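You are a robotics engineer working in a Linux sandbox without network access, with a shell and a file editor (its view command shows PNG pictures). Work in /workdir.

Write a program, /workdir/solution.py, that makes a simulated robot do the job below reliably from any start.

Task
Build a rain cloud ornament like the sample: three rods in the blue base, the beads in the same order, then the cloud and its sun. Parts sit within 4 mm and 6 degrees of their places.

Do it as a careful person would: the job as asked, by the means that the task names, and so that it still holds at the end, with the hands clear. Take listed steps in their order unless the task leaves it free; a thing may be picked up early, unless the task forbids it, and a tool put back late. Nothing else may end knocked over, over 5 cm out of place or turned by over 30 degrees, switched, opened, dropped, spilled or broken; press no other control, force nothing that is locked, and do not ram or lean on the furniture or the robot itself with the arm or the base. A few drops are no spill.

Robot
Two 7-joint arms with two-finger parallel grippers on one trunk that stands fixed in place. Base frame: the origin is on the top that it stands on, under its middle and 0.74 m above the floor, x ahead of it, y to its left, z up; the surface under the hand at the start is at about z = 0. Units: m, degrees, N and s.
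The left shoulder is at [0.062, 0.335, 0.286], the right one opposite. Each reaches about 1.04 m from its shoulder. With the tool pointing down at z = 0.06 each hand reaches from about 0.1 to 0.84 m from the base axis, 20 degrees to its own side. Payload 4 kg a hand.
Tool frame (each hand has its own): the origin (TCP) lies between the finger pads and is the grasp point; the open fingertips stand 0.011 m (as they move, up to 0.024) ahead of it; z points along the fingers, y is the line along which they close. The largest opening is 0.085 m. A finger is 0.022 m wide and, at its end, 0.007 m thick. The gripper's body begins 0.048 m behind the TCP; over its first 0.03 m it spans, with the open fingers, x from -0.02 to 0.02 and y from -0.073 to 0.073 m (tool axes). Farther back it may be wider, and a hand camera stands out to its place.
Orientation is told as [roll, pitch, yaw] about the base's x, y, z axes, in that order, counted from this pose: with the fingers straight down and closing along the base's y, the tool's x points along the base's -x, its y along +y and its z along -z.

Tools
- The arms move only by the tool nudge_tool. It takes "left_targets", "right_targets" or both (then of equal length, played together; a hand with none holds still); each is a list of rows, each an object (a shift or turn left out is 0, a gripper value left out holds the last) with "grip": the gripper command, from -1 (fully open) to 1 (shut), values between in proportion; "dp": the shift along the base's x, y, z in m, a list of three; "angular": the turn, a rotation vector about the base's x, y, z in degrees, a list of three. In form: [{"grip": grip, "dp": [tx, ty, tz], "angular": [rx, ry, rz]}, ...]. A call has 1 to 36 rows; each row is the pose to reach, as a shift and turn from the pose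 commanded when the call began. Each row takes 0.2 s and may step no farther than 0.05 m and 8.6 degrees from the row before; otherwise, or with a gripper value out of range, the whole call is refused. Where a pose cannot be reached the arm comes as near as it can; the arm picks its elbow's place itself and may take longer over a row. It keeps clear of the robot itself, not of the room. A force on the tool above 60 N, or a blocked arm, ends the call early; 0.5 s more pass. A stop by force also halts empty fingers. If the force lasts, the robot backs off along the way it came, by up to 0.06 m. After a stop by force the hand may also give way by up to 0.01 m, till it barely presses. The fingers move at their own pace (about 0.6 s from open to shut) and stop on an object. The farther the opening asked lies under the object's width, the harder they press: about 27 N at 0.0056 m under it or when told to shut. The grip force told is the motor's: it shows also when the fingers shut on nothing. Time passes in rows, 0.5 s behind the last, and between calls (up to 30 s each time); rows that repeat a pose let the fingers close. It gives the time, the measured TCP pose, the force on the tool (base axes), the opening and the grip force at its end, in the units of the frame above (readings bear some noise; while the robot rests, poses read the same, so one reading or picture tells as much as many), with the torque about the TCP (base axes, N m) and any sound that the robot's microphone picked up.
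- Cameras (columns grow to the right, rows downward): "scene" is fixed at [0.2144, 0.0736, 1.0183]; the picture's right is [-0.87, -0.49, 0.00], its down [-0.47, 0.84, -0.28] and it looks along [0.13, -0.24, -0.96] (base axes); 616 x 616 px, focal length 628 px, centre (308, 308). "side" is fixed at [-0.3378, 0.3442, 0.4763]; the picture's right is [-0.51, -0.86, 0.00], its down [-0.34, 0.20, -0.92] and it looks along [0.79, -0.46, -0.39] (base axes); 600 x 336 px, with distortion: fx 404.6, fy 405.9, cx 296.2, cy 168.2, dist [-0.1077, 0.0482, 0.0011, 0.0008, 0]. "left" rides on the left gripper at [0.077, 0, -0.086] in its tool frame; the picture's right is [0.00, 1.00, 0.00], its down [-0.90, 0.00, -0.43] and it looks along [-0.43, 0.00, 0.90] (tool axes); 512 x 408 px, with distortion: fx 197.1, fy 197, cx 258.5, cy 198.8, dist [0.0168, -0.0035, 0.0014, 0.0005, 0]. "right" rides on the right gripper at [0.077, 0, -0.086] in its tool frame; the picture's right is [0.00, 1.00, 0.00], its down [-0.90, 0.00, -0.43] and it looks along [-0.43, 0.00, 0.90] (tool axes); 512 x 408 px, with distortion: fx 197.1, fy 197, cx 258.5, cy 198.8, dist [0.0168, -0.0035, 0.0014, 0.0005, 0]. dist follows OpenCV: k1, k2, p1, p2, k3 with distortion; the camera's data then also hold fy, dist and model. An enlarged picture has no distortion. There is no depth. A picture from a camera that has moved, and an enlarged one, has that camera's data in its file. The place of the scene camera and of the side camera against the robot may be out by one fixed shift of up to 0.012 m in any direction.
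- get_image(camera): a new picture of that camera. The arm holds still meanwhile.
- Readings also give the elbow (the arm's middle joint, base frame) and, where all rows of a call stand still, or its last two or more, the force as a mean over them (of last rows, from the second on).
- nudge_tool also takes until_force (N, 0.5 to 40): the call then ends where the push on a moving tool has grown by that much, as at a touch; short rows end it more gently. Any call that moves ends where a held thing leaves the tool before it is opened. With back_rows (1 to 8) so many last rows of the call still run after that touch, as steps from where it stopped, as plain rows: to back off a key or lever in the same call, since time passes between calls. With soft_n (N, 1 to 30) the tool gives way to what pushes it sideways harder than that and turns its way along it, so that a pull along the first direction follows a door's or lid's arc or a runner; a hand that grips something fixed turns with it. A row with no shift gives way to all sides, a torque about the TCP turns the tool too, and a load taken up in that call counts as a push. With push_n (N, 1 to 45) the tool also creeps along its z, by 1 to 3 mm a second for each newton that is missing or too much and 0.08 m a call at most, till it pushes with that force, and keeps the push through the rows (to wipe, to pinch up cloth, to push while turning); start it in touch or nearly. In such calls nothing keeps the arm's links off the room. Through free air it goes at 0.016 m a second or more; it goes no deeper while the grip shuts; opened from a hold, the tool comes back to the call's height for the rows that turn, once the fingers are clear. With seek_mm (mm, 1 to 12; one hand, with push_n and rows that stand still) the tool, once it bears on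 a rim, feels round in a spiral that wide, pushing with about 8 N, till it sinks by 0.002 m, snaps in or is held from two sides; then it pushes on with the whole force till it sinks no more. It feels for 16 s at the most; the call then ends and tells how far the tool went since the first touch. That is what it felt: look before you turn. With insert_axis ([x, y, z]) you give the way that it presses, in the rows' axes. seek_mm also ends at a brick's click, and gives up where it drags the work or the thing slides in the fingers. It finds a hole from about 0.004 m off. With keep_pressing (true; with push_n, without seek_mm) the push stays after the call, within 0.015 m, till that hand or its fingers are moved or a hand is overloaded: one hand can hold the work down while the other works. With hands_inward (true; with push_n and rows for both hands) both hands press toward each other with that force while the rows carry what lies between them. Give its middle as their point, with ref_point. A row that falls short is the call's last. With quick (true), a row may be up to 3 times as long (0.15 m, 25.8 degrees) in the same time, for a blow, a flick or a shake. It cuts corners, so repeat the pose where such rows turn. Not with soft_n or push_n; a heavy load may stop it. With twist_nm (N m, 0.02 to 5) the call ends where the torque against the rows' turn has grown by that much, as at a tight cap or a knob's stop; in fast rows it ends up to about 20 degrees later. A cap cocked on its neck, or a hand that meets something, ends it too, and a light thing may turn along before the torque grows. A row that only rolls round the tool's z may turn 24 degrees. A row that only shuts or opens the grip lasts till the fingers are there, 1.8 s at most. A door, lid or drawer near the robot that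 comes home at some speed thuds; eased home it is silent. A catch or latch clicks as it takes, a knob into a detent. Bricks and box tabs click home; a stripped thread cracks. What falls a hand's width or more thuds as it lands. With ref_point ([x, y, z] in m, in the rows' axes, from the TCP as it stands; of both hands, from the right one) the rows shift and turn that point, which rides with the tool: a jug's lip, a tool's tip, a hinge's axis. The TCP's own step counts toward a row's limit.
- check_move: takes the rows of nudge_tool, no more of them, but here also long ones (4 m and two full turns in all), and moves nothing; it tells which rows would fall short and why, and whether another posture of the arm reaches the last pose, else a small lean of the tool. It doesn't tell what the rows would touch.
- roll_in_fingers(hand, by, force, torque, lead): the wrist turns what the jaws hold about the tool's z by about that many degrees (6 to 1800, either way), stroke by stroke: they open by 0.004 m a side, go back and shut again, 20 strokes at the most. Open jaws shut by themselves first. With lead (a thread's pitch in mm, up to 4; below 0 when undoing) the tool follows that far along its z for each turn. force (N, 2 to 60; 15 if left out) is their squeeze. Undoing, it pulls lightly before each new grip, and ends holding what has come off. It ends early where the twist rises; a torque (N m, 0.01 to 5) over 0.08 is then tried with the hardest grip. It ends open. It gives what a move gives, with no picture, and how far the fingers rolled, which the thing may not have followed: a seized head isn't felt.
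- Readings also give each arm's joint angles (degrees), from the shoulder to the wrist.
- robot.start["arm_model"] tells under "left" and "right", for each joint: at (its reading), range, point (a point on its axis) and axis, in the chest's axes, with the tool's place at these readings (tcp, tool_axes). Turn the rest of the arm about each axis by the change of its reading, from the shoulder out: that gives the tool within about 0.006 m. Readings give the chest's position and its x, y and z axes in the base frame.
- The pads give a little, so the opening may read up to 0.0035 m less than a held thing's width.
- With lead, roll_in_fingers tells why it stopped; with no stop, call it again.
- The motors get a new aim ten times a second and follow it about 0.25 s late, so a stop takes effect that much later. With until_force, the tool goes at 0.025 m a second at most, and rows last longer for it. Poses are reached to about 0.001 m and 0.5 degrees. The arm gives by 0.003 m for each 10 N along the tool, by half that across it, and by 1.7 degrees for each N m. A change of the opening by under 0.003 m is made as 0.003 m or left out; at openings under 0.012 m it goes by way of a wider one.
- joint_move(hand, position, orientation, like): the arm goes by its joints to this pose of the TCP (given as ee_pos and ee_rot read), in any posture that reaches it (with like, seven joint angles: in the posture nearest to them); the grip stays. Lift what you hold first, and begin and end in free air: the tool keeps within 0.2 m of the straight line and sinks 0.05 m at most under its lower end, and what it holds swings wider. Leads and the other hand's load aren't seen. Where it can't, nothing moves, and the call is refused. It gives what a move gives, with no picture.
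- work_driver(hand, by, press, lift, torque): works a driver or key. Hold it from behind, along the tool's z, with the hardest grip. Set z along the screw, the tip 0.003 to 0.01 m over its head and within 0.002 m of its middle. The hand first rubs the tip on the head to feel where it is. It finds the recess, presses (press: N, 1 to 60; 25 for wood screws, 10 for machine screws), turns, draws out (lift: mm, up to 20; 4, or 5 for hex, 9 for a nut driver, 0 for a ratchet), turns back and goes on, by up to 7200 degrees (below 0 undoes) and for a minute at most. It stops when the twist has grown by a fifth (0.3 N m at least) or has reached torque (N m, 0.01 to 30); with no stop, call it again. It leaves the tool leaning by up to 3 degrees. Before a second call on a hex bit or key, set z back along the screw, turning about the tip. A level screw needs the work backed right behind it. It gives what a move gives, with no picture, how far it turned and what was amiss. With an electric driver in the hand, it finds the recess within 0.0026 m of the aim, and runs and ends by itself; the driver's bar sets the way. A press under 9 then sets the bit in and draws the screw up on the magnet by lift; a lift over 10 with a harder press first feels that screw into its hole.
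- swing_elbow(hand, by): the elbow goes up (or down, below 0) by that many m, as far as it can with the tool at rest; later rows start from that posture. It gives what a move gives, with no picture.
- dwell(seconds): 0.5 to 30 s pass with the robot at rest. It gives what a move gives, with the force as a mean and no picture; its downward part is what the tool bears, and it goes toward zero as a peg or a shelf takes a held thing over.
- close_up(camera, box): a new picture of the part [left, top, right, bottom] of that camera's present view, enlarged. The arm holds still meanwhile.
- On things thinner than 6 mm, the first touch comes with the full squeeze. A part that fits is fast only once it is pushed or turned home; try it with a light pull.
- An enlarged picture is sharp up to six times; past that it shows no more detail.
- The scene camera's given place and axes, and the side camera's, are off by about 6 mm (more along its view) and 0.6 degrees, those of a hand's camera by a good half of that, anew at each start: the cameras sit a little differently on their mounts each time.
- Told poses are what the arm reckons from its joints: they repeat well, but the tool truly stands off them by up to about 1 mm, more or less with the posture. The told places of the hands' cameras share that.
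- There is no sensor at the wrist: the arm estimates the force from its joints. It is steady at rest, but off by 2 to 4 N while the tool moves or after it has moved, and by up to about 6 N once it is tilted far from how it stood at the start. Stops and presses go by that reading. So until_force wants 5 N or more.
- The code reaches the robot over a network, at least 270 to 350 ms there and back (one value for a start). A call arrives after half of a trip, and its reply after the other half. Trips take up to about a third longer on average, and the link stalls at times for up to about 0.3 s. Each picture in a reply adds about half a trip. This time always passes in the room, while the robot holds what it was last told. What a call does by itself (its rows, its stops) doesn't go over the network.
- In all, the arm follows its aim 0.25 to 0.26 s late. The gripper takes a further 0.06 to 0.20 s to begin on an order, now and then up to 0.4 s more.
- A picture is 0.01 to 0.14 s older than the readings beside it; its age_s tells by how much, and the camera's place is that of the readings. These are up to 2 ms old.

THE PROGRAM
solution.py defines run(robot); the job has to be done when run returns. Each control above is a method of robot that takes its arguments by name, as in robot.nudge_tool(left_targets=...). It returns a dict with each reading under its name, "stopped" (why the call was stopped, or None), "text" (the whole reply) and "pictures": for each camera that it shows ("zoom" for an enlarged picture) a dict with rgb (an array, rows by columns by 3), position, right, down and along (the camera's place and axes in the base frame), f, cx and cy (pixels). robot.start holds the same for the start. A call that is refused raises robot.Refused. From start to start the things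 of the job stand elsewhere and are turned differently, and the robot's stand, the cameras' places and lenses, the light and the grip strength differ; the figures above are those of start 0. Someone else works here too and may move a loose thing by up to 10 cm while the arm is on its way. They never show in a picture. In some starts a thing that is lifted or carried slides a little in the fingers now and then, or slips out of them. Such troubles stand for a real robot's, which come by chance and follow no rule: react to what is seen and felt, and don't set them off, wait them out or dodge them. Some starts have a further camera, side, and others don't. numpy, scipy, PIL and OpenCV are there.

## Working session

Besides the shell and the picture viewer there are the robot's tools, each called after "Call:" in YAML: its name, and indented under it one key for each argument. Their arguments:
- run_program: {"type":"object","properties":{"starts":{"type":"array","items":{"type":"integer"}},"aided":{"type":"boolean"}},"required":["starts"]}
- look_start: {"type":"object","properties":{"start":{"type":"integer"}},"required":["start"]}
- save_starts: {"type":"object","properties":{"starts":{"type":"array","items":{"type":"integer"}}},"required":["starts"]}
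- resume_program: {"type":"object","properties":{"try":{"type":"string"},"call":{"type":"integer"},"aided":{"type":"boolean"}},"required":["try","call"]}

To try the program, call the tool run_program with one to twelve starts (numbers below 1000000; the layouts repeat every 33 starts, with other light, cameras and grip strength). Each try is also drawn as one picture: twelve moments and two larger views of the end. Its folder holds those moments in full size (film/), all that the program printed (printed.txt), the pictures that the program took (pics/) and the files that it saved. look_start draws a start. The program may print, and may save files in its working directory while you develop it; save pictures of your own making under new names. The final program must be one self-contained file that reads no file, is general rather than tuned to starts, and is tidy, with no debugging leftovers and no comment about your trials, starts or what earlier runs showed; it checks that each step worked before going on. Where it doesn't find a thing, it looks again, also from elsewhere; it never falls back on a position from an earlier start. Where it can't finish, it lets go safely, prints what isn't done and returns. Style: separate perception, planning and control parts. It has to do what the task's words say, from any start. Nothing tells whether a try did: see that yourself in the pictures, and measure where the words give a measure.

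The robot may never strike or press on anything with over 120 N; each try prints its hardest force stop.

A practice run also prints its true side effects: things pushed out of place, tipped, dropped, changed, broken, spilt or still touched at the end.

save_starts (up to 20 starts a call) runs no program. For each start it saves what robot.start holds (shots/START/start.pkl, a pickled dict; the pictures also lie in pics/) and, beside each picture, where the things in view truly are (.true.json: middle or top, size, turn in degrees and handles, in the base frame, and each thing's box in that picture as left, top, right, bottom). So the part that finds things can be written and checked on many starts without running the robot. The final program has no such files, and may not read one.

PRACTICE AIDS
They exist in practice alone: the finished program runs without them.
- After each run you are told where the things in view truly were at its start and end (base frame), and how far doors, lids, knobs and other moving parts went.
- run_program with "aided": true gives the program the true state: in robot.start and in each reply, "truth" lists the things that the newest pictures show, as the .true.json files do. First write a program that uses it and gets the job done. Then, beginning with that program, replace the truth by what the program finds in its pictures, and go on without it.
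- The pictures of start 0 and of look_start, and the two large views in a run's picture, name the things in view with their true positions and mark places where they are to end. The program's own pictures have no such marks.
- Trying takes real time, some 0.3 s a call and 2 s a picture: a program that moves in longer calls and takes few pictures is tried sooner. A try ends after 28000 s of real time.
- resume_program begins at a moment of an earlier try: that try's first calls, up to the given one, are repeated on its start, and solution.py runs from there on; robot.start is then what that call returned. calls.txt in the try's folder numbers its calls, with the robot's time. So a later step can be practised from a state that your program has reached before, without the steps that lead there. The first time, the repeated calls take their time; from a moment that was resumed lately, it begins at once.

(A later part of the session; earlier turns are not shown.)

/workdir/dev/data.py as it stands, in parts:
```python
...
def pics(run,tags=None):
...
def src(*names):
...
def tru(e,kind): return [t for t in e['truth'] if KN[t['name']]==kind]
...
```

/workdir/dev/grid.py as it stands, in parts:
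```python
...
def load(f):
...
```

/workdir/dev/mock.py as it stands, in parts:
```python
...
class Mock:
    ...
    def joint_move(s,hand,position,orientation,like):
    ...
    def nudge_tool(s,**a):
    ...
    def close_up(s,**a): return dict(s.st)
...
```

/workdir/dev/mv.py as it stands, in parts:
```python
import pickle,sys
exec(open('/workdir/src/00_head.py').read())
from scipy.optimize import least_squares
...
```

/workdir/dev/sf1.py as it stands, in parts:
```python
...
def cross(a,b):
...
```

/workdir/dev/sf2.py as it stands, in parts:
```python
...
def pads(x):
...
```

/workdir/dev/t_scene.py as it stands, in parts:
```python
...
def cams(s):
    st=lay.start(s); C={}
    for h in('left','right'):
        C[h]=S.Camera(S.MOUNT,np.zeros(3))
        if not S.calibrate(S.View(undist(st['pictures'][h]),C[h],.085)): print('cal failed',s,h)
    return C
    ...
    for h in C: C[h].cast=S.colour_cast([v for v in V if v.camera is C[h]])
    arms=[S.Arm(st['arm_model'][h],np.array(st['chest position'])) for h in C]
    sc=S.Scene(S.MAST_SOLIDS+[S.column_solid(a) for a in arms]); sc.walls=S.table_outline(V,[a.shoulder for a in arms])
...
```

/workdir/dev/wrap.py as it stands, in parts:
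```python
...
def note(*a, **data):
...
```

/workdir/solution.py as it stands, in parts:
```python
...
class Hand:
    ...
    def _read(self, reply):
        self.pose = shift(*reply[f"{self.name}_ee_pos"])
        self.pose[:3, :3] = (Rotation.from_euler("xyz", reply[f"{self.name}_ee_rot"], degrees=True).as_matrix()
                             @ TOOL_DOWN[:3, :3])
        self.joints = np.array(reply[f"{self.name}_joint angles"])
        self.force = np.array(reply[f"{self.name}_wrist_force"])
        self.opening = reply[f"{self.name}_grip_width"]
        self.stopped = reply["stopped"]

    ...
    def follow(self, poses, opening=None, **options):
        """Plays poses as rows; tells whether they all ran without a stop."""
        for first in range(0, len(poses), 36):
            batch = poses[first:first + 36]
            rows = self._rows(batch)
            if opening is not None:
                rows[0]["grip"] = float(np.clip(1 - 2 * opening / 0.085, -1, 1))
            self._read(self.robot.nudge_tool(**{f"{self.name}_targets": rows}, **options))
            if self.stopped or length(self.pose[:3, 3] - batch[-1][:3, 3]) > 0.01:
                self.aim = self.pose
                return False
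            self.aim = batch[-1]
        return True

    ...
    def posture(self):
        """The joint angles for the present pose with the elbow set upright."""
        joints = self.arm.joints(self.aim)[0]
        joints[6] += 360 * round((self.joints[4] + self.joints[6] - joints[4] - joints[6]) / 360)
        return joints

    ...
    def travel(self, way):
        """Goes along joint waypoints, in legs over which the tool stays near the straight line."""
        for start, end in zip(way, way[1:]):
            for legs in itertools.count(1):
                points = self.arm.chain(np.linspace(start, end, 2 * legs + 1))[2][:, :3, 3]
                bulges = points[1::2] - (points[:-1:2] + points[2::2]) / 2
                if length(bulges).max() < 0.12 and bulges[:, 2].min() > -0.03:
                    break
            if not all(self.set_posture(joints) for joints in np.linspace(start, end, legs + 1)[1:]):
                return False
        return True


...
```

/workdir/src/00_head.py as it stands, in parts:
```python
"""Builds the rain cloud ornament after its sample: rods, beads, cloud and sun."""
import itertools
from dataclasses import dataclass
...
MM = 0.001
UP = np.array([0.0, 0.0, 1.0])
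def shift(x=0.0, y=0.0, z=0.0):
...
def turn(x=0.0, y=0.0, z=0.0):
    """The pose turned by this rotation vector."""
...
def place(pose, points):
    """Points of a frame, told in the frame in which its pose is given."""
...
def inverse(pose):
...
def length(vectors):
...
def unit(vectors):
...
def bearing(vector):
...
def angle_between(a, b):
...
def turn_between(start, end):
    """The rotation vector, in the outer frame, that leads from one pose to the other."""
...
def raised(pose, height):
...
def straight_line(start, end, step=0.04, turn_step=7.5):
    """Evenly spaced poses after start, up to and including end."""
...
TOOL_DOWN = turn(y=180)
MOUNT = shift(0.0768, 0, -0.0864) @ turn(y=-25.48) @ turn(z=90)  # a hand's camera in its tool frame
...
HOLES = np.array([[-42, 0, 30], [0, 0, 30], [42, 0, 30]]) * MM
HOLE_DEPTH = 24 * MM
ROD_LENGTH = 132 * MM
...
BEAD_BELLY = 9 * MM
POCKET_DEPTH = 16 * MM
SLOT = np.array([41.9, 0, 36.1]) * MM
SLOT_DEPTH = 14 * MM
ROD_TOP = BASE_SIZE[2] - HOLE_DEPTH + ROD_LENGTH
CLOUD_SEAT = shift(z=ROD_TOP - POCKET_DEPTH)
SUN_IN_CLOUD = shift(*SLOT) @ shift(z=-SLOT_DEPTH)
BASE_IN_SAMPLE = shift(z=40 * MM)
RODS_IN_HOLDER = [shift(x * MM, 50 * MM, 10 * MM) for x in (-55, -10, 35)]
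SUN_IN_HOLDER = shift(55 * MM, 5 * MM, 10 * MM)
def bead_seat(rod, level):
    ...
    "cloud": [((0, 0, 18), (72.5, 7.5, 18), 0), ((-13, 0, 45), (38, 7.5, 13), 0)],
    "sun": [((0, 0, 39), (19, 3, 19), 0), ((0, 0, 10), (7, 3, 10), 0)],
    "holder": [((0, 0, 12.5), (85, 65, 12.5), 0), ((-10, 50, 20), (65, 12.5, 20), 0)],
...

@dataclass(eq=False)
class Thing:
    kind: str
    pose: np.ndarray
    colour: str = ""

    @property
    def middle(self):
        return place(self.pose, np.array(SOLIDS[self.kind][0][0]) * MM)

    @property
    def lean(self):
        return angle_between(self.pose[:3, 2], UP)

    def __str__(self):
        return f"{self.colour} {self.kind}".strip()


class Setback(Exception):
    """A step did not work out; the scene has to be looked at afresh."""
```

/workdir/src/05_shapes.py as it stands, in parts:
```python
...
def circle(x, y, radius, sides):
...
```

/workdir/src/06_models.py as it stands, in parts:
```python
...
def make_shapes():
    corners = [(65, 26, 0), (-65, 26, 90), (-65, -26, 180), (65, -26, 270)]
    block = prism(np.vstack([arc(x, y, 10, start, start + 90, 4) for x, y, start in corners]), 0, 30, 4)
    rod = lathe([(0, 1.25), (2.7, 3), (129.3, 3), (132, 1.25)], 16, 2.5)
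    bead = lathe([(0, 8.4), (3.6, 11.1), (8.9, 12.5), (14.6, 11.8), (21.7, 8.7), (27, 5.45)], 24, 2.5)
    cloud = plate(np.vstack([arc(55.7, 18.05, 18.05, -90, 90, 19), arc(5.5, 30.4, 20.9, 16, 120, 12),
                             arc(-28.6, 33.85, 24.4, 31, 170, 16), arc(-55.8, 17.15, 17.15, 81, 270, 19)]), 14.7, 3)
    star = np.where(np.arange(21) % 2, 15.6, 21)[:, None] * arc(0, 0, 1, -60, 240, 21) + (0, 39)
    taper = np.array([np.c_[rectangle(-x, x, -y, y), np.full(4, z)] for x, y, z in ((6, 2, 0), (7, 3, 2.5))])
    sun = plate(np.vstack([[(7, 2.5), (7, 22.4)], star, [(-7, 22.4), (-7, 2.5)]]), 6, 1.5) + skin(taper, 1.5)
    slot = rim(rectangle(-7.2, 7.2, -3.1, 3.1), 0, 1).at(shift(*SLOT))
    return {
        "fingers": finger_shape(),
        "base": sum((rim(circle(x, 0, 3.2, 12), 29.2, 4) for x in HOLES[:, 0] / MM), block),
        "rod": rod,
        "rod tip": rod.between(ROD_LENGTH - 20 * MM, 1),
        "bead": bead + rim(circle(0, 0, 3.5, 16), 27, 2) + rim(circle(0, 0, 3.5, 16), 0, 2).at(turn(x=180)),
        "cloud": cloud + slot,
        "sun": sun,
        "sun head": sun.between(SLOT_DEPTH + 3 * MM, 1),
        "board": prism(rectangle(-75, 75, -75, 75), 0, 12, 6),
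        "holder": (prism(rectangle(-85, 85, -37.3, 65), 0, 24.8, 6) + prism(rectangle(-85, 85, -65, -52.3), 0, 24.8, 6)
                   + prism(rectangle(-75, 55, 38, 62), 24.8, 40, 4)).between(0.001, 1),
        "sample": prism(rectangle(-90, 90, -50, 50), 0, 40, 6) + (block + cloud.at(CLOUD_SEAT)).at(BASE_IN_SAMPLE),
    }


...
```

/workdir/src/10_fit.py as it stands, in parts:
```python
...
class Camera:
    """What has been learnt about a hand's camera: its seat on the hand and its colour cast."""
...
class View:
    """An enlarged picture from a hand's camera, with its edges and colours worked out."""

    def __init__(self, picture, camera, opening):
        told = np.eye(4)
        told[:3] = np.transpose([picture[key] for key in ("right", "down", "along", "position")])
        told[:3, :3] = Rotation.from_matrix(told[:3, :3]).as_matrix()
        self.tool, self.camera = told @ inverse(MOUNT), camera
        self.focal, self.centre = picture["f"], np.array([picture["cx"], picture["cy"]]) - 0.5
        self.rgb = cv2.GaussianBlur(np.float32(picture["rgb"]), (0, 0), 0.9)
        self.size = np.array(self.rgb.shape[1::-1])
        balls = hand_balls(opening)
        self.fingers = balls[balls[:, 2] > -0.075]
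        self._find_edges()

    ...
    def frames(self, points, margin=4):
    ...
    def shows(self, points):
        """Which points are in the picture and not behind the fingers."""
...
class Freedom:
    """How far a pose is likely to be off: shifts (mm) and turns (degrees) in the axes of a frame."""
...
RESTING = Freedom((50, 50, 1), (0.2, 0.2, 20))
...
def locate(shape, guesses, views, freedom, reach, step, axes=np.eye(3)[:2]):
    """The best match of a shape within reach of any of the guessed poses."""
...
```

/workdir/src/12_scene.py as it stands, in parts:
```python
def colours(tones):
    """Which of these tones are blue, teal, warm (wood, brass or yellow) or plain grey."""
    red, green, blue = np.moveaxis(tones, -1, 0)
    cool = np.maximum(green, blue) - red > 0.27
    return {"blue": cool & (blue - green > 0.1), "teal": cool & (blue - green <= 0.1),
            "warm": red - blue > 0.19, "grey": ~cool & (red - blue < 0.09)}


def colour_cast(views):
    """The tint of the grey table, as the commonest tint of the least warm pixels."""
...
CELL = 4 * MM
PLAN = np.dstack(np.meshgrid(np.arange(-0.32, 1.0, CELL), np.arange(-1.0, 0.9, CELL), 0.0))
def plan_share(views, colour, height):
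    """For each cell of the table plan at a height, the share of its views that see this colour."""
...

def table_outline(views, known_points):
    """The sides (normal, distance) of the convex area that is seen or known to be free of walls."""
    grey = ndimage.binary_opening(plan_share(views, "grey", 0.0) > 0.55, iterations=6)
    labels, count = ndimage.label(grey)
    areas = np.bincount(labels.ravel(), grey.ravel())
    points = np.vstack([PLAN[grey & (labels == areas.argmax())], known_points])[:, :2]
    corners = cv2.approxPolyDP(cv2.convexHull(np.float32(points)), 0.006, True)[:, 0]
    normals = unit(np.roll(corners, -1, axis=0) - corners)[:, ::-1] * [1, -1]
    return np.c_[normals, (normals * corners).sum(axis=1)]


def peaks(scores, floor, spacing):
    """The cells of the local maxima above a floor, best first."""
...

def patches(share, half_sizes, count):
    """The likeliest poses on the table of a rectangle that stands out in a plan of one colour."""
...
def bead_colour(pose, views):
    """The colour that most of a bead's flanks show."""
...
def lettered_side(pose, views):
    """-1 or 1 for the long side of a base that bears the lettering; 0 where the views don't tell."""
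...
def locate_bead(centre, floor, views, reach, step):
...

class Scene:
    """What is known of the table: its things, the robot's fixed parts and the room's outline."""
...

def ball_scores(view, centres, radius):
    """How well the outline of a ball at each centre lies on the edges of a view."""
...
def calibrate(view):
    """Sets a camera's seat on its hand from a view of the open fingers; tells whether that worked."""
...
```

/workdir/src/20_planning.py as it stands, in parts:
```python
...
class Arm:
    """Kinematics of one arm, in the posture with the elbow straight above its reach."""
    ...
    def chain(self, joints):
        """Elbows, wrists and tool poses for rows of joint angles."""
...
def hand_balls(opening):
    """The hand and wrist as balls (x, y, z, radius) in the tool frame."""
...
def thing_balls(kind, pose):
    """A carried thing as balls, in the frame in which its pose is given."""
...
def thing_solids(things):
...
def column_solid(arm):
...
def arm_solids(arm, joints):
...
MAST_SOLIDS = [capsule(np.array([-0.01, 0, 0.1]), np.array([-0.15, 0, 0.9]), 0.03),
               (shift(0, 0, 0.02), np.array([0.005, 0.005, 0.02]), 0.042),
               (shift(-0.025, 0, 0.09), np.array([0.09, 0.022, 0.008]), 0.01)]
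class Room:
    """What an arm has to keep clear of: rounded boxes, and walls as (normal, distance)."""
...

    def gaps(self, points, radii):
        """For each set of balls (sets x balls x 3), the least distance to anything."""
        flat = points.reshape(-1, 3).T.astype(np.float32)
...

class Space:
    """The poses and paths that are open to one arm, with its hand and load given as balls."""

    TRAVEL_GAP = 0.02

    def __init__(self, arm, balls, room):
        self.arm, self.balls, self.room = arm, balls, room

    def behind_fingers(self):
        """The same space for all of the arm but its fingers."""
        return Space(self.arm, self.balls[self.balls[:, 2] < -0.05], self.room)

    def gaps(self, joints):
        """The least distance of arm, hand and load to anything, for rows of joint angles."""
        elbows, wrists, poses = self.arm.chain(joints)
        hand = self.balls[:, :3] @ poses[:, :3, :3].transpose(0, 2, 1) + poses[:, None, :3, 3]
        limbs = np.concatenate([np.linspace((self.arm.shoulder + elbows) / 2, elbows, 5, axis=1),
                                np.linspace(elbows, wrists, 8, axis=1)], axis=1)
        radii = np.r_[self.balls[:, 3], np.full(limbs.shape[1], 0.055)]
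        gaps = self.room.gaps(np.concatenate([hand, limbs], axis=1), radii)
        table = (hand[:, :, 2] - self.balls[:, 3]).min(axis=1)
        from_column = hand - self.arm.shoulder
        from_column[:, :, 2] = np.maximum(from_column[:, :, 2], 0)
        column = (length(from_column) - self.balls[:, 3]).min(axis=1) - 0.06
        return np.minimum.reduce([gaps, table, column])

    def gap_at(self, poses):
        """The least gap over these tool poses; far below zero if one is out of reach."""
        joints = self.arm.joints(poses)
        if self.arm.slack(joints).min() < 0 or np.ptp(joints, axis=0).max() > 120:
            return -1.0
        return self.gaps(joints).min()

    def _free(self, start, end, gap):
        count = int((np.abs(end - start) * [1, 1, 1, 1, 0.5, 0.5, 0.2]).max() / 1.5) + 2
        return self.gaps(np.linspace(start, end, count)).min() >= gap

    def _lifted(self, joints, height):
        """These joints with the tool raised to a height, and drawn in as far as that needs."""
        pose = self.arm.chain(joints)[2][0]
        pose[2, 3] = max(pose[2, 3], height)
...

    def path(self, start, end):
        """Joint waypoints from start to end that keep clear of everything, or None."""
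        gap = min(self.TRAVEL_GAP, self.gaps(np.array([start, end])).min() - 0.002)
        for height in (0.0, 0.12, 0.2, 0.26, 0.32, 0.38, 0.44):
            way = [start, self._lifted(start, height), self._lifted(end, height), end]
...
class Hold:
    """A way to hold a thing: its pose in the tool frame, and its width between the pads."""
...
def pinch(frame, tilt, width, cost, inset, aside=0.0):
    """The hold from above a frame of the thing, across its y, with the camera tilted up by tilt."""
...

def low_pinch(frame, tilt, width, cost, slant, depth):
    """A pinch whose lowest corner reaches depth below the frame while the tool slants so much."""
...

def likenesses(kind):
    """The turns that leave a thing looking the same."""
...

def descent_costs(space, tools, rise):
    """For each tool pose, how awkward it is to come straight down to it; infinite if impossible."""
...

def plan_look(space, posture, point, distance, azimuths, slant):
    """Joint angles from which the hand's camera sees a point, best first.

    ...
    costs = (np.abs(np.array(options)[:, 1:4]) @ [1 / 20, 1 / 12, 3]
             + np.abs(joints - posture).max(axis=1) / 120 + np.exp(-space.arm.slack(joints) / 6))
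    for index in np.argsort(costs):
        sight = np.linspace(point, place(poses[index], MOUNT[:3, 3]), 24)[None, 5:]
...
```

```bash
cd /workdir && python - <<'EOF'
def cut(s,a,b,new):
    i=s.index(a); j=s.index(b,i) if b else len(s); return s[:i]+new+s[j:]
def edit(p,f):
    s=open(p).read(); open(p,'w').write(f(s))
def head(s):
    s=s.replace('''    colour: str = ""

''','''    colour: str = ""
    seat: np.ndarray = None  # its pose in the base's frame, once it is part of the ornament

''')
    s=s.replace('''"sun": [((0, 0, 39), (19, 3, 19), 0), ((0, 0, 10), (7, 3, 10), 0)],''','''"sun": [((0, 0, 39), (19, 3, 19), 0), ((0, 0, 10), (7, 3, 10), 0)],''')
    return s
edit('src/00_head.py',head)
def fit(s):
    s=s.replace("def __init__(self, picture, camera, opening):","def __init__(self, picture, camera, opening, tcp=None):")
    s=s.replace('''        self.focal, self.centre =''','''        if tcp is not None:
            self.tool[:3, 3] = tcp
        self.focal, self.centre =''')
    return s
edit('src/10_fit.py',fit)
def scene(s):
    s=s.replace('''"grey": ~cool & (red - blue < 0.09)}''','''"grey": ~cool & (red - blue < 0.09) & (red < np.log(245))}''')
    s=cut(s,"def table_outline","def peaks",'''def open_table(views):
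    """Points that span the wide grey areas in the views: table, and therefore free of walls."""
    margin = 0.05
    core = ndimage.distance_transform_edt(plan_share(views, "grey", 0.0) > 0.4) * CELL > margin
    labels = ndimage.label(core)[0]
    core &= np.bincount(labels.ravel())[labels] > 150
    if not core.any():
        return np.empty((0, 2))
    return (cv2.convexHull(np.float32(PLAN[core][:, :2])) + circle(0, 0, margin, 24)).reshape(-1, 2)


def outline(points):
    """The sides of the convex area around points, each as its normal and distance."""
    corners = cv2.approxPolyDP(cv2.convexHull(np.float32(points)), 0.004, True)[:, 0]
    normals = unit(np.roll(corners, -1, axis=0) - corners)[:, ::-1] * [1, -1]
    return np.c_[normals, (normals * corners).sum(axis=1)]


''')
    s=cut(s,"class Scene:","def ball_scores",'''def locate_held(load, view):
    """The match, in the tool frame, of a held thing that may have slid or turned between the pads."""
    pivot = shift(z=0.012)
    down = unit(-view.tool[2, :3] * (1, 0, 1) + (0, 0, 1e-3))
    reach, turns = {"bead": (8, 15), "rod": (18, 3), "cloud": (12, 9), "sun": (12, 9)}[load.kind]
    guesses = [view.tool @ shift(*(down * reach * 0.6 * MM)) @ pivot @ turn(y=angle) @ inverse(pivot) @ load.pose
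               for angle in np.linspace(-turns, turns, 7)]
    squareness = 5 if load.kind == "bead" else 0.5
    freedom = Freedom((20, 1, 20), (squareness, turns / 3, squareness), view.tool @ pivot)
    axes = np.array([down, np.cross(down, (0, 1, 0))]) @ view.tool[:3, :3].T
    match = locate(SHAPES[load.kind], guesses, [view], freedom, (reach * MM, 5 * MM), 0.7 * MM, axes)
    match.pose = inverse(view.tool) @ match.pose
    return match


class Scene:
    """What is known of the table: its things, the robot's fixed parts and the room's outline."""

    # Colour, height and half sizes (mm) by which each large thing shows in the table plan.
    PATCHES = {"sample": ("blue", 60, (75, 36)), "base": ("blue", 22, (75, 36)), "holder": ("warm", 18, (85, 65)),
               "board": ("warm", 9, (75, 75)), "cloud": ("warm", 42, (62, 6))}
    COUNTS = {"sample": 1, "base": 1, "holder": 1, "board": 1, "cloud": 1, "sun": 1, "rod": 3, "bead": 9}

    def __init__(self, fixed, open_points):
        self.fixed, self.things, self.open_points = fixed, [], open_points

    def all(self, *kinds):
        return [thing for thing in self.things if thing.kind in kinds]

    def one(self, kind):
        return next(iter(self.all(kind)), None)

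    def loose(self, kind, colour=None):
        return [thing for thing in self.all(kind) if thing.seat is None and colour in (None, thing.colour)]

    def add(self, thing):
        self.things.append(thing)
        self.widen(place(thing.pose, SHAPES[thing.kind].edges[::5, 0])[:, :2])

    def update(self, thing, pose):
        thing.pose = pose
        for part in self.things if thing.kind == "base" else ():
            if part.seat is not None:
                part.pose = pose @ part.seat

    def widen(self, points):
        self.open_points = cv2.convexHull(np.float32(np.r_[self.open_points, points]))[:, 0]

    def room(self, without=(), extra=(), leeway=0.0):
        solids = thing_solids([thing for thing in self.things if thing not in without])
        return Room(self.fixed + solids + list(extra), outline(self.open_points) + (0, 0, leeway))

    def floor(self, points):
        """The height of what a loose thing would rest on at each point."""
        height = np.zeros(np.shape(points)[:-1])
        for pose, half, rounding in thing_solids(self.all("board", "holder", "base")):
            if not rounding:
                over = (np.abs(place(inverse(pose), points))[..., :2] < half[:2]).all(axis=-1)
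                height = np.maximum(height, over * (pose[2, 3] + half[2]))
        return height

    def in_sight(self, point, view, without=()):
        """Whether a point is in a view with nothing known in front of it."""
        sight = np.linspace(point, view.pose[:3, 3], 80)[None]
        return view.shows(point[None])[0] and self.room(without, leeway=1).gaps(sight, 0.0)[0] > 2 * MM

    def round_spots(self, views):
        """The middles of whatever looks like a bead and is nothing known, likeliest first."""
        cells = np.dstack(np.meshgrid(*[np.arange(PLAN[0, 0, k], PLAN[-1, -1, k], CELL / 2) for k in (0, 1)], 0.0))
        cells[..., 2] = self.floor(cells) + 12 * MM
        on_table = np.ones(cells.shape[:2], bool)
        for *normal, distance in outline(self.open_points):
            on_table &= cells[..., :2] @ normal < distance + 0.15
        roundness = np.zeros(cells.shape[:2])
        for view in views:
            framed = view.frames(cells) & on_table
            roundness[framed] = np.maximum(roundness[framed], ball_scores(view, cells[framed], 12.4 * MM))
        spots = [cells[cell] for cell in peaks(roundness, 0.42, 4)[:60]]
        return [spot for spot in spots if any(self.in_sight(spot, view) for view in views)]

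    def large_spots(self, kind, views):
        """Rough matches for a large thing that stands on the table, best first."""
        colour, height, half_sizes = self.PATCHES[kind]
        matches = []
        for patch in patches(plan_share(views, colour, height * MM), np.multiply(half_sizes, MM), 4):
            if any(self.in_sight(place(patch, (0, 0, height * MM)), view, self.fitted()) for view in views):
                guesses = [patch @ turn(z=flip + yaw) for flip in (0, 180) for yaw in np.arange(-9, 10, 3)]
                matches.append(locate(SHAPES[kind], guesses, views, RESTING, 0.021, 3 * MM))
        return sorted((match for match in matches if match.quality > 0.4), key=lambda match: -match.quality)

    def fitted(self):
        return [thing for thing in self.things if thing.seat is not None]


''')
    return s
edit('src/12_scene.py',scene)
def plan(s):
    s=cut(s,"class Space:","    def _lifted",'''class Space:
    """The poses and paths that are open to one arm, with its hand and load given as balls."""

    TRAVEL_GAP = 0.025

    def __init__(self, arm, balls, room):
        self.arm, self.balls, self.room = arm, balls, room

    def behind_fingers(self):
        """The same space for all of the arm but its fingers."""
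        return Space(self.arm, self.balls[self.balls[:, 2] < -0.05], self.room)

    def body(self, joints):
        """The middles, for each row of joint angles, and the radii of the balls of hand and limbs."""
        elbows, wrists, poses = self.arm.chain(joints)
        points = np.concatenate([self.balls[:, :3] @ poses[:, :3, :3].transpose(0, 2, 1) + poses[:, None, :3, 3],
                                 np.linspace((self.arm.shoulder + elbows) / 2, elbows, 5, axis=1),
                                 np.linspace(elbows, wrists, 8, axis=1)], axis=1)
        return points, np.r_[self.balls[:, 3], np.full(13, 0.055)]

    def gaps(self, joints):
        """The least distance of arm, hand and load to anything, for rows of joint angles."""
        points, radii = self.body(joints)
        table = (points[:, :, 2] - radii).min(axis=1)
        from_column = points[:, :len(self.balls)] - self.arm.shoulder
        from_column[:, :, 2] = np.maximum(from_column[:, :, 2], 0)
        column = (length(from_column) - self.balls[:, 3]).min(axis=1) - 0.07
        return np.minimum.reduce([self.room.gaps(points, radii), table, column])


class Route:
    """Finds joint waypoints between two postures; near either end it may be as tight as it is there."""

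    def __init__(self, space, start, end):
        self.space, self.arm, self.start, self.end = space, space.arm, start, end
        ends = np.array([start, end])
        space.room.admit(*space.body(ends), Space.TRAVEL_GAP + 0.002)
        self.end_points, self.end_gaps = self.arm.chain(ends)[2][:, :3, 3], space.gaps(ends)

    def _free(self, start, end):
        count = int((np.abs(end - start) * [1, 1, 1, 1, 0.5, 0.5, 0.2]).max() / 1.2) + 2
        joints = np.linspace(start, end, count)
        distances = length(self.arm.chain(joints)[2][:, None, :3, 3] - self.end_points)
        needed = np.minimum((self.end_gaps - 0.003 + 0.15 * distances).min(axis=1), Space.TRAVEL_GAP)
        return (self.space.gaps(joints) >= needed).all()

''')
    s=s.replace('''    def path(self, start, end):
        """Joint waypoints from start to end that keep clear of everything, or None."""
        gap = min(self.TRAVEL_GAP, self.gaps(np.array([start, end])).min() - 0.002)
''','''    def find(self):
        """The waypoints, or None."""
        start, end = self.start, self.end
''').replace(", gap)",")")
    s=cut(s,"def low_pinch","def likenesses",'''def low_pinch(frame, tilt, width, cost, slant, depth, aside):
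    """A pinch whose lowest corner reaches depth below the frame while the tool slants so much."""
    aside *= -np.clip(slant / 25, -1, 1)
    inset = (depth - (11 * MM - abs(aside)) * abs(np.sin(np.radians(slant)))) / np.cos(np.radians(slant))
    return pinch(frame, tilt, width, cost, inset, aside)


def holds(thing):
    """The ways in which a thing, as it stands or lies, may be taken."""
    if thing.kind == "bead":
        belly = shift(z=BEAD_BELLY)
        if thing.lean < 30:
            return [low_pinch(belly, tilt, 25 * MM, cost, tilt, 7.3 * MM, 2.5 * MM)
                    for tilt, cost in ((12, 0), (0, 0), (24, 1), (-12, 0.7), (-24, 2), (34, 3))]
        return [low_pinch(belly, tilt, 25 * MM, 0, np.sign(tilt) * (abs(tilt) - thing.lean), 10.3 * MM, 2.5 * MM)
                for tilt in (64, 58, 52, 46, -52, -58, -64)]
    if thing.kind == "rod":
        return [pinch(shift(z=112 * MM), tilt, 6 * MM, abs(tilt) / 12, 16 * MM) for tilt in (0, 10, -10, 20, -20)]
    if thing.kind == "cloud":
        return [pinch(shift(-3 * MM, 0, 36 * MM) @ turn(z=yaw), tilt, 15 * MM, abs(tilt - 12) / 20, 14 * MM)
                for tilt in (12, 0, 24, -12) for yaw in (180, 0)]
    return [pinch(shift(z=44 * MM), tilt, 6 * MM, abs(tilt) / 12, 14 * MM) for tilt in (0, -10, 10, -20)]


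''')
    s=cut(s,"def descent_costs","def plan_look",'''def effort(joints, other):
    """A small cost for the way between postures."""
    return np.abs(joints - other).max(axis=-1) / 150


def descent_costs(space, tools, rise, posture):
    """For each tool pose, how awkward it is to come straight down to it; infinite if impossible."""
    heights = np.r_[0, np.linspace(6 * MM, max(rise, 6 * MM), int(rise / 0.02) + 2)]
    poses = np.array([shift(z=height) for height in heights]) @ tools[:, None]
    joints = space.arm.joints(poses).reshape(len(tools), len(heights), 7)
    slack = space.arm.slack(joints).min(axis=1)
    costs = np.full(len(tools), np.inf)
    usable = np.flatnonzero((slack > 0) & (np.ptp(joints, axis=1).max(axis=1) < 60))
    if len(usable):
        usable = usable[space.gaps(joints[usable, 0]) > 0.2 * MM]
    if len(usable):
        gaps = space.gaps(joints[usable, 1:].reshape(-1, 7)).reshape(len(usable), -1).min(axis=1)
        roomy = space.behind_fingers().gaps(joints[usable][:, [0, -1]].reshape(-1, 7)).reshape(-1, 2).min(axis=1)
        awkward = (6 * np.exp(-gaps / (2.5 * MM)) + 4 * np.exp(-roomy / (12 * MM)) + 3 * np.exp(-slack[usable] / 6)
                   + np.abs(joints[usable, 0, 6]) / 400 + effort(joints[usable, -1], posture))
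        costs[usable] = np.where((gaps > 0.8 * MM) & (roomy > 3 * MM), awkward, np.inf)
    return costs


@dataclass
class Goal:
    """Poses at which a thing may be let go, all at one cost, and the height of the way in from above."""
    poses: np.ndarray
    cost: float
    rise: float


@dataclass
class Transfer:
    cost: float
    thing: Thing
    hold: Hold
    opening: float
    pick: np.ndarray


RELEASE_GAP = 8 * MM
PICK_RISE = 0.065


def plan_put(arm, room, hold, goals, posture):
    """The cost of the best way to bring a held thing to one of its goals, and its pose there."""
    space = Space(arm, hand_balls(hold.width + RELEASE_GAP), room)
    best = np.inf, None
    for goal in goals:
        if goal.cost < best[0] - 0.7:
            costs = goal.cost + descent_costs(space, goal.poses @ inverse(hold.pose), goal.rise, posture)
            best = min(best, (costs.min(), goal.poses[costs.argmin()]), key=lambda option: option[0])
    return best


def plan_transfer(arm, room, thing, goals, posture):
    """The best way for an arm to take a thing so that it can bring it to a goal, or None."""
    best = None
    for hold in holds(thing):
        if best and hold.cost > best.cost - 1:
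            continue
        tools = thing.pose @ likenesses(thing.kind) @ inverse(hold.pose)
        picks = []
        for spare, penalty in ((16 * MM, 0), (9 * MM, 0.7), (4 * MM, 2.5)):
            costs = penalty + descent_costs(Space(arm, hand_balls(hold.width + spare), room), tools, PICK_RISE, posture)
            costs += np.abs(tools[:, 2, 1]) * 6
            picks.append((costs.min(), hold.width + spare, tools[costs.argmin()]))
        pick_cost, opening, pick = min(picks, key=lambda option: option[0])
        if np.isfinite(pick_cost):
            cost = hold.cost + pick_cost + plan_put(arm, room, hold, goals, arm.joints(pick)[0])[0]
            if cost < (best.cost if best else np.inf):
                best = Transfer(cost, thing, hold, opening, pick)
    return best


@dataclass
class Seat:
    """A part's place in the ornament: its pose in the base's frame, and how far it slides in."""
    kind: str
    colour: str
    pose: np.ndarray
    entry: float

    HOVER = 14 * MM

    def goals(self, base):
        """A bead may be let go on its rod above its place where the hand can't follow it down."""
        lifts = np.array([0, 4, 12, 20, 30, 40, 48] if self.kind == "bead" else [0]) * MM
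        return [Goal(raised(base @ self.pose, lift) @ likenesses(self.kind), lift / 0.03, self.entry + self.HOVER - lift)
                for lift in lifts if lift == 0 or lift < self.entry - 0.03]

    def __str__(self):
        return f"{self.colour} {self.kind}".strip()


def plan_seats(order):
    """All seats in the order of work, given the beads' colours rod by rod from the bottom up."""
    rods = (1, 0, 2)
    seats = [Seat("rod", "", shift(*HOLES[rod]) @ shift(z=-HOLE_DEPTH), HOLE_DEPTH) for rod in rods]
    seats += [Seat("bead", order[rod][level], bead_seat(rod, level), ROD_TOP - bead_seat(rod, level)[2, 3])
              for rod in rods for level in range(3)]
    return seats + [Seat("cloud", "", CLOUD_SEAT, POCKET_DEPTH), Seat("sun", "", CLOUD_SEAT @ SUN_IN_CLOUD, SLOT_DEPTH)]


def free_spots(room, arms, count):
    """Poses on the table with the most room around them, well within reach of both arms."""
    cells = PLAN[::4, ::4]
    gaps = room.gaps(cells.reshape(-1, 1, 3) + 0.01 * UP, 0.0).reshape(cells.shape[:2])
    reaches = np.array([length((cells - arm.shoulder)[..., :2]) for arm in arms])
    scores = np.minimum(gaps, 0.09) - 0.15 * np.abs(reaches - 0.45).max(axis=0)
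    return [shift(*cells[cell]) for cell in peaks(np.where(gaps > 0.04, scores, -1), -0.5, 4)[:count]]


def standing_goals(spots):
    """A bead on its foot at any of the spots; it may lean a little, for it rights itself."""
    return [Goal(np.vstack([spot @ shift(z=lift * MM) @ likenesses("bead") @ turn(y=lean) for spot in spots]),
                 lift / 3 + abs(lean) / 12, PICK_RISE)
            for lift, lean in itertools.product((1, 3, 6, 9), (0, 12, -12)) if lift > abs(lean) / 6]


''')
    s=s.replace('''    def gaps(self, points, radii):
        """For each set''','''    def admit(self, points, radii, gap):
        """Moves the walls out where these balls are nearer to them than gap."""
        extent = (points[..., :2] @ self.walls[:, :2].T + radii[:, None]).max(axis=(0, 1))
        self.walls[:, 2] = np.maximum(self.walls[:, 2], extent + gap)

    def gaps(self, points, radii):
        """For each set''')
    s=s.replace("np.abs(joints - posture).max(axis=1) / 120","effort(joints, posture)")
    s=cut(s,"    for index in np.argsort(costs):",None,'''    costs[space.arm.slack(joints) <= 0] = np.inf
    for index in np.argsort(costs)[:np.isfinite(costs).sum()]:
        eye = place(poses[index], MOUNT[:3, 3])
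        sight = np.linspace(point + unit(eye - point) * 0.06, eye, 24)[None]
        if space.room.gaps(sight, 0.0)[0] > 0.012 and space.gaps(joints[index])[0] > 0.03:
            return costs[index], joints[index]
    return np.inf, None


def high_posture(arm, inward, stoop=-5, bend=80, nod=0, roll=0):
    """Joint angles with the hand hanging high over the table, panned toward the other arm by inward."""
    return np.array([arm.side * np.sign(arm.shoulder[1]) * inward, stoop, 0, bend, 0, 180 - stoop - bend - nod, roll], float)
''')
    s=s.replace('''"""Joint angles from which the hand's camera sees a point, best first.''','''"""The cost and the joint angles of the best place from which the hand's camera sees a point.''')
    return s
edit('src/20_planning.py',plan)
EOF
cat > src/30_control.py <<'EOF'


# ======================================================================================
# Control
# ======================================================================================

WIDE_OPEN = 0.085


class Hand:
    """One arm with its gripper and camera: sends the orders and keeps the newest readings."""

    def __init__(self, robot, name):
        self.robot, self.name = robot, name
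        self.arm = Arm(robot.start["arm_model"][name], np.array(robot.start["chest position"]))
        self.camera = Camera(MOUNT, np.zeros(3))
        self.lens = robot.get_image(camera=name)["pictures"][name]
        self.load = None  # the thing that is held, with its pose in the tool frame
        self._read(robot.start)
        self.aim = self.pose

    def _read(self, reply):
        self.pose = shift(*reply[f"{self.name}_ee_pos"])
        self.pose[:3, :3] = (Rotation.from_euler("xyz", reply[f"{self.name}_ee_rot"], degrees=True).as_matrix()
                             @ TOOL_DOWN[:3, :3])
        self.joints = np.array(reply[f"{self.name}_joint angles"])
        self.opening = reply[f"{self.name}_grip_width"]
        self.stopped = reply["stopped"]

    def follow(self, poses, opening=None, **options):
        """Plays poses as rows; tells whether they all ran without a stop."""
        for first in range(0, len(poses), 36):
            batch = poses[first:first + 36]
            rows = [{"dp": (pose[:3, 3] - self.aim[:3, 3]).tolist(), "angular": turn_between(self.aim, pose).tolist()}
                    for pose in batch]
            if opening is not None:
                rows[0]["grip"] = float(np.clip(1 - 2 * opening / WIDE_OPEN, -1, 1))
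            self._read(self.robot.nudge_tool(**{f"{self.name}_targets": rows}, **options))
            if self.stopped or length(self.pose[:3, 3] - batch[-1][:3, 3]) > 6 * MM:
                self.aim = self.pose
                return False
            self.aim = batch[-1]
        return True

    def move(self, pose, step=0.025, **options):
        return self.follow(straight_line(self.aim, pose, step), **options)

    def feel(self, pose, step=2 * MM):
        """Moves slowly and stops at a touch; tells whether it got there without one."""
        return self.move(pose, step, until_force=7)

    def grip(self, opening):
        self.follow([self.aim], opening)

    def posture(self):
        """The joint angles for the present pose with the elbow set upright."""
        joints = self.arm.joints(self.aim)[0]
        joints[6] += 360 * round((self.joints[4] + self.joints[6] - joints[4] - joints[6]) / 360)
        return joints

    def set_posture(self, joints):
        pose = self.arm.chain(joints)[2][0]
        angles = Rotation.from_matrix((pose @ TOOL_DOWN)[:3, :3]).as_euler("xyz", degrees=True)
        try:
            self._read(self.robot.joint_move(hand=self.name, position=pose[:3, 3].tolist(),
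                                             orientation=angles.tolist(), like=joints.tolist()))
        except self.robot.Refused:
            count = int(np.abs(joints - self.posture()).max() / 5) + 2
            poses = [self.aim, *self.arm.chain(np.linspace(self.posture(), joints, count)[1:])[2]]
            return self.follow([row for pair in zip(poses, poses[1:]) for row in straight_line(*pair)])
        self.aim = self.pose if self.stopped else pose
        return not self.stopped

    def travel(self, way):
        """Goes along joint waypoints, in legs over which the tool stays near the straight line."""
        for start, end in zip(way, way[1:]):
            for legs in itertools.count(int(np.abs(end - start).max() / 160) + 1):
                points = self.arm.chain(np.linspace(start, end, 2 * legs + 1))[2][:, :3, 3]
                bulges = points[1::2] - (points[:-1:2] + points[2::2]) / 2
                if length(bulges).max() < 0.12 and bulges[:, 2].min() > -0.03:
                    break
            if not all(self.set_posture(joints) for joints in np.linspace(start, end, legs + 1)[1:]):
                return False
        return True

    def view(self, box):
        """A view of a part of the camera's picture. Later moves count from the pose that it tells."""
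        picture = self.robot.close_up(camera=self.name, box=[int(edge) for edge in box])["pictures"]["zoom"]
        view = View(picture, self.camera, self.opening, self.pose[:3, 3])
        note(hand=self.name, tcp=self.pose[:3, 3], opening=self.opening, mount=self.camera.mount, cast=self.camera.cast)  # DEV
        self.aim = view.tool
        return view

    def view_of(self, points, margin):
        """A view enlarged to just hold some points and a margin around them."""
        local = place(inverse(self.pose @ self.camera.mount), np.reshape(points, (-1, 3)))
        scales = self.lens["f"] / np.maximum(local[:, 2:], 0.03)
        size = np.array(self.lens["rgb"].shape[1::-1])
        pixels = np.clip(local[:, :2] * scales + (self.lens["cx"], self.lens["cy"]), 0, size)
        low, high = (pixels - margin * scales).min(axis=0), (pixels + margin * scales).max(axis=0)
        half = np.clip(((high - low) / size).max(), 1 / 6, 1) * size / 2
        middle = np.clip((low + high) / 2, half, size - half)
        return self.view([*(middle - half), *(middle + half)])

    def panorama(self):
        """Two overlapping views of all that the camera sees beyond the fingers."""
        height, width = self.lens["rgb"].shape[:2]
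        return [self.view([left * width, 0, (left + 0.53) * width, 0.53 * height]) for left in (0, 0.47)]


class Arms:
    """Moves either hand through the scene, the other arm making way."""

    def __init__(self, hands, scene):
        self.hands, self.scene = hands, scene

    def other(self, hand):
        return self.hands[1 - self.hands.index(hand)]

    def room(self, hand, without=(), leeway=0.0, other_postures=()):
        other = self.other(hand).arm
        limbs = [solid for joints in other_postures for solid in arm_solids(other, joints)]
        return self.scene.room(without, [column_solid(other), *limbs], leeway)

    def space(self, hand, **options):
        balls = hand_balls(hand.opening)
        if hand.load:
            balls = np.vstack([balls, thing_balls(hand.load.kind, hand.load.pose)])
        return Space(hand.arm, balls, self.room(hand, **options))

    def draw_in(self, hand):
        """Brings a hand from where it starts up and toward its own shoulder, which no wall can bar."""
        outward = (hand.aim[:3, 3] - hand.arm.shoulder) * (1, 1, 0)
        above = raised(hand.aim, 0.04)
        high = shift(*(unit(outward) * min(0, 0.36 - length(outward)))) @ raised(hand.aim, 0.44 - hand.aim[2, 3])
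        hand.follow(straight_line(hand.aim, above) + straight_line(above, high), WIDE_OPEN)
        hand.set_posture(np.clip(hand.posture(), Arm.LOW, Arm.HIGH))
        hand.travel([hand.posture(), np.r_[hand.posture()[0], high_posture(hand.arm, 0)[1:]]])

    def make_way(self, idle, postures):
        """Parks the idle arm clear of postures of the other, unless it is clear already."""
        beside = Room([solid for joints in postures for solid in arm_solids(self.other(idle).arm, joints)], [(1, 0, 9)])
        space = self.space(idle)
        clearance = beside.gaps(*space.body(idle.joints))[0]
        if clearance > 0.09:
            return
        parks = np.array([high_posture(idle.arm, inward, *form) for inward in range(-105, 120, 15)
                          for form in ((-5, 80), (-8, 118), (-8, 50, 28))])
        parks = parks[space.gaps(parks) > 0.015]
        clearances = np.minimum(beside.gaps(*space.body(parks)), 0.25)
        for index in np.argsort(0.1 * effort(parks, idle.joints) - clearances)[:4]:
            if clearances[index] < clearance + 0.02 or self._travel(idle, parks[index]):
                return

    def _travel(self, hand, joints):
        way = Route(self.space(hand, other_postures=[self.other(hand).joints]), hand.posture(), joints).find()
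        if not way: note('NO WAY', hand.name, hand.posture(), joints)  # DEV
        return bool(way) and hand.travel(way)

    def go(self, hand, joints):
        self.make_way(self.other(hand), np.linspace(hand.posture(), joints, 6)[1:])
        if np.abs(hand.joints - joints).max() > 1 and not self._travel(hand, joints):
            raise Setback(f"the {hand.name} arm did not get through")

    def go_to(self, hand, pose):
        """Goes to a tool pose: in a straight line if it is close by."""
        if length(pose[:3, 3] - hand.aim[:3, 3]) > 0.02 or length(turn_between(hand.aim, pose)) > 8:
            self.go(hand, hand.arm.joints(pose)[0])
        elif not hand.move(pose):
            raise Setback(f"the {hand.name} hand was stopped")

    def withdraw(self, hand, height=0.2):
        """Lifts a hand straight up, as far toward a height as it is free to go."""
        space = self.space(hand, leeway=1, other_postures=[self.other(hand).joints])
        poses = straight_line(hand.aim, raised(hand.aim, max(height - hand.aim[2, 3], 0.0)), 0.02)
        joints = hand.arm.joints(poses)
        gaps = space.gaps(joints)
        free = (hand.arm.slack(joints) > -3) & (gaps >= min(gaps[0], 0.01) - MM)
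        hand.follow(poses[:np.append(free, False).argmin()])
EOF
cat > src/40_job.py <<'EOF'


# ======================================================================================
# The job
# ======================================================================================

LEEWAYS = (0.0, 0.03, 0.07, 0.12)  # how far the hand may overhang the open table where it has to


def outline_points(kind, pose):
    return place(pose, SHAPES[kind].edges[::3, 0])


class Lookout:
    """Takes the hands' cameras to where they can tell what the scene doesn't know yet."""

    # High postures (inward pan, stoop, bend, nod, roll): a first round, then views from elsewhere.
    ROUND = [(45, -5, 85, 5), (90, -5, 85, 5), (-10, -5, 85, 12)]
    ELSEWHERE = [(20, 15, 70, 5), (60, 15, 70, 5), (-50, -5, 85, 10), (90, -5, 85, 0, 70), (90, -5, 85, 0, -70),
                 (0, 10, 75, 0, 90), (0, 10, 75, 0, -90), (45, 25, 65, 0, 90), (45, 25, 65, 0, -90)]

    def __init__(self, arms):
        self.arms, self.hands, self.scene = arms, arms.hands, arms.scene

    def missing(self):
        known = self.scene.things + [hand.load for hand in self.hands if hand.load]
        return [kind for kind, count in Scene.COUNTS.items() if sum(thing.kind == kind for thing in known) < count]

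    def first_survey(self):
        for hand in self.hands:
            seated = self._calibrate(hand)
            self.arms.draw_in(hand)
            if not (self._calibrate(hand) or seated):
                raise Setback(f"the {hand.name} camera doesn't see its fingers")
        for hand in self.hands:
            views = hand.panorama()
            hand.camera.cast = colour_cast(views)
            self.scan(hand, views)
        for hand in self.hands:
            for form in self.ROUND[1:]:
                self._scan_from(hand, form)

    @staticmethod
    def _calibrate(hand):
        return hand.opening > WIDE_OPEN - MM and calibrate(hand.view_of(outline_points("fingers", hand.pose), 8 * MM))

    def search(self, needed):
        """Looks from one place after another until nothing is missing, or at least nothing needed."""
        for forms, sought in ((self.ROUND, Scene.COUNTS), (self.ELSEWHERE, needed)):
            for hand, form in itertools.product(sorted(self.hands, key=lambda h: h.pose[2, 3]), forms):
                if any(kind in sought for kind in self.missing()):
                    self._scan_from(hand, form)

    def _scan_from(self, hand, form):
        joints = high_posture(hand.arm, *form)
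        if self.arms.space(hand).gaps(joints)[0] > 0.015:
            with contextlib.suppress(Setback):
                self.arms.go(hand, joints)
                self.scan(hand, hand.panorama())

    def scan(self, hand, views):
        """Adds the missing things that these views suggest and that an enlarged view confirms."""
        self.scene.widen(open_table(views))
        for kind in self.missing():
            if kind in Scene.PATCHES:
                self._scan_large(hand, views, kind)
        if self.scene.one("holder") and {"rod", "sun"} & set(self.missing()):
            self._scan_holder(hand, views)
        if "bead" in self.missing():
            self._scan_beads(hand, views)
        note('scan', hand.name, 'missing', self.missing(), len(self.scene.all('bead')), things=[(t.kind, t.pose, t.colour, t.seat) for t in self.scene.things], open=self.scene.open_points)  # DEV

    def _scan_large(self, hand, views, kind):
        for rough in self.scene.large_spots(kind, views)[:2]:
            view = hand.view_of(outline_points(kind, rough.pose), 0.015)
            match = locate(SHAPES[kind], [rough.pose, rough.pose @ turn(z=180)], [view], RESTING, 6 * MM, 1.5 * MM)
            note('  large', kind, round(rough.quality, 2), round(match.quality, 2), view.frames(outline_points(kind, match.pose)).mean().round(2), fit=(kind, match.pose))  # DEV
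            if match.quality > 0.55 and view.frames(outline_points(kind, match.pose)).mean() > 0.6:
                self.scene.add(Thing(kind, match.pose))
                self.scene.update(self.scene.one(kind), match.pose)
                return

    def _scan_holder(self, hand, views):
        holder = self.scene.one("holder")
        if not any(view.frames(holder.middle) for view in views):
            return
        places = [("rod", "rod tip", holder.pose @ rod) for rod in RODS_IN_HOLDER]
        places.append(("sun", "sun head", holder.pose @ SUN_IN_HOLDER))
        view = hand.view_of(np.vstack([outline_points(part, pose) for _, part, pose in places]), 0.015)
        for kind, part, pose in places:
            if kind in self.missing() and all(length((known.pose - pose)[:3, 3]) > 0.02 for known in self.scene.all(kind)):
                match = locate(SHAPES[part], [pose], [view], Freedom((4, 4, 1), (1, 1, 2)), 6 * MM, 0.7 * MM)
                note('  in holder', kind, round(match.quality, 2), match.count, fit=(part, match.pose))  # DEV
                if match.quality > 0.4:
                    self.scene.add(Thing(kind, pose))

    def _scan_beads(self, hand, views):
        enlarged = []
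        for spot in self.scene.round_spots(views)[:14]:
            if not any(self.scene.in_sight(spot, view) for view in views):
                continue
            view = next((view for view in enlarged if view.frames(spot, 45)), None)
            if view is None:
                view = hand.view_of(spot, 0.06)
                enlarged = enlarged[-2:] + [view]
            match = locate_bead(spot, self.scene.floor(spot), [view], 6 * MM, MM)
            bead = Thing("bead", match.pose, bead_colour(match.pose, [view]))
            note('  bead', bead.colour, round(match.quality, 2), bead.middle * 1000, round(bead.lean), fit=('bead', match.pose))  # DEV
            if match.quality > 0.55 and self.scene.in_sight(bead.middle, view):
                self.scene.add(bead)

    def look_at(self, point, distance, azimuths, slant):
        """Brings an empty hand's camera to face a point; gives that hand."""
        options = [(*plan_look(self.arms.space(hand), hand.posture(), point, distance, azimuths, slant), hand)
                   for hand in self.hands if not hand.load]
        _, joints, hand = min(options, key=lambda option: option[0])
        if joints is None:
            raise Setback("there is no place to look from")
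        self.arms.go(hand, joints)
        return hand

    def side_views(self, pose, points, distance, sides=(-90, 90)):
        """Yields views of points from either long side of a pose, from one slant after another."""
        for slant, side in itertools.product((50, 35, 62), sides):
            with contextlib.suppress(Setback):
                hand = self.look_at(points.mean(axis=0), distance, [bearing(pose[:3, 0]) + side], slant)
                yield hand.view_of(points, 0.015)

    @staticmethod
    def near_side_first(pose):
        return (-90, 90) if pose[:3, 1] @ pose[:3, 3] > 0 else (90, -90)

    def read_sample(self):
        """The sample's bead colours, rod by rod from the bottom up, and the side of its lettering."""
        sample = self.scene.one("sample")
        for view in self.side_views(sample.pose, outline_points("sample", sample.pose), 0.3, self.near_side_first(sample.pose)):
            match = locate(SHAPES["sample"], [sample.pose, sample.pose @ turn(z=180)], [view], RESTING, 8 * MM, MM)
            base = match.pose @ BASE_IN_SAMPLE
            order = [[bead_colour(base @ bead_seat(rod, level), [view]) for level in range(3)] for rod in range(3)]
            front = lettered_side(base, [view])
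            at_hand = [bead.colour for bead in self.scene.all("bead")]
            plausible = all(sum(order, []).count(colour) >= min(at_hand.count(colour), 3) for colour in at_hand)
            note('sample', round(match.quality, 2), order, front, plausible, fit=('sample', match.pose))  # DEV
            if match.quality > 0.5 and front and plausible:
                sample.pose = match.pose
                return order, front
        raise Setback("the sample could not be read")

    def orient_base(self, front):
        """Turns the base's frame so that its lettering is on the same side as the sample's."""
        base = self.scene.one("base")
        for view in self.side_views(base.pose, outline_points("base", base.pose), 0.27, self.near_side_first(base.pose)):
            self.measure(base, view)
            side = lettered_side(base.pose, [view])
            note('base side', side, bearing(base.pose[:3, 0]))  # DEV
            if side:
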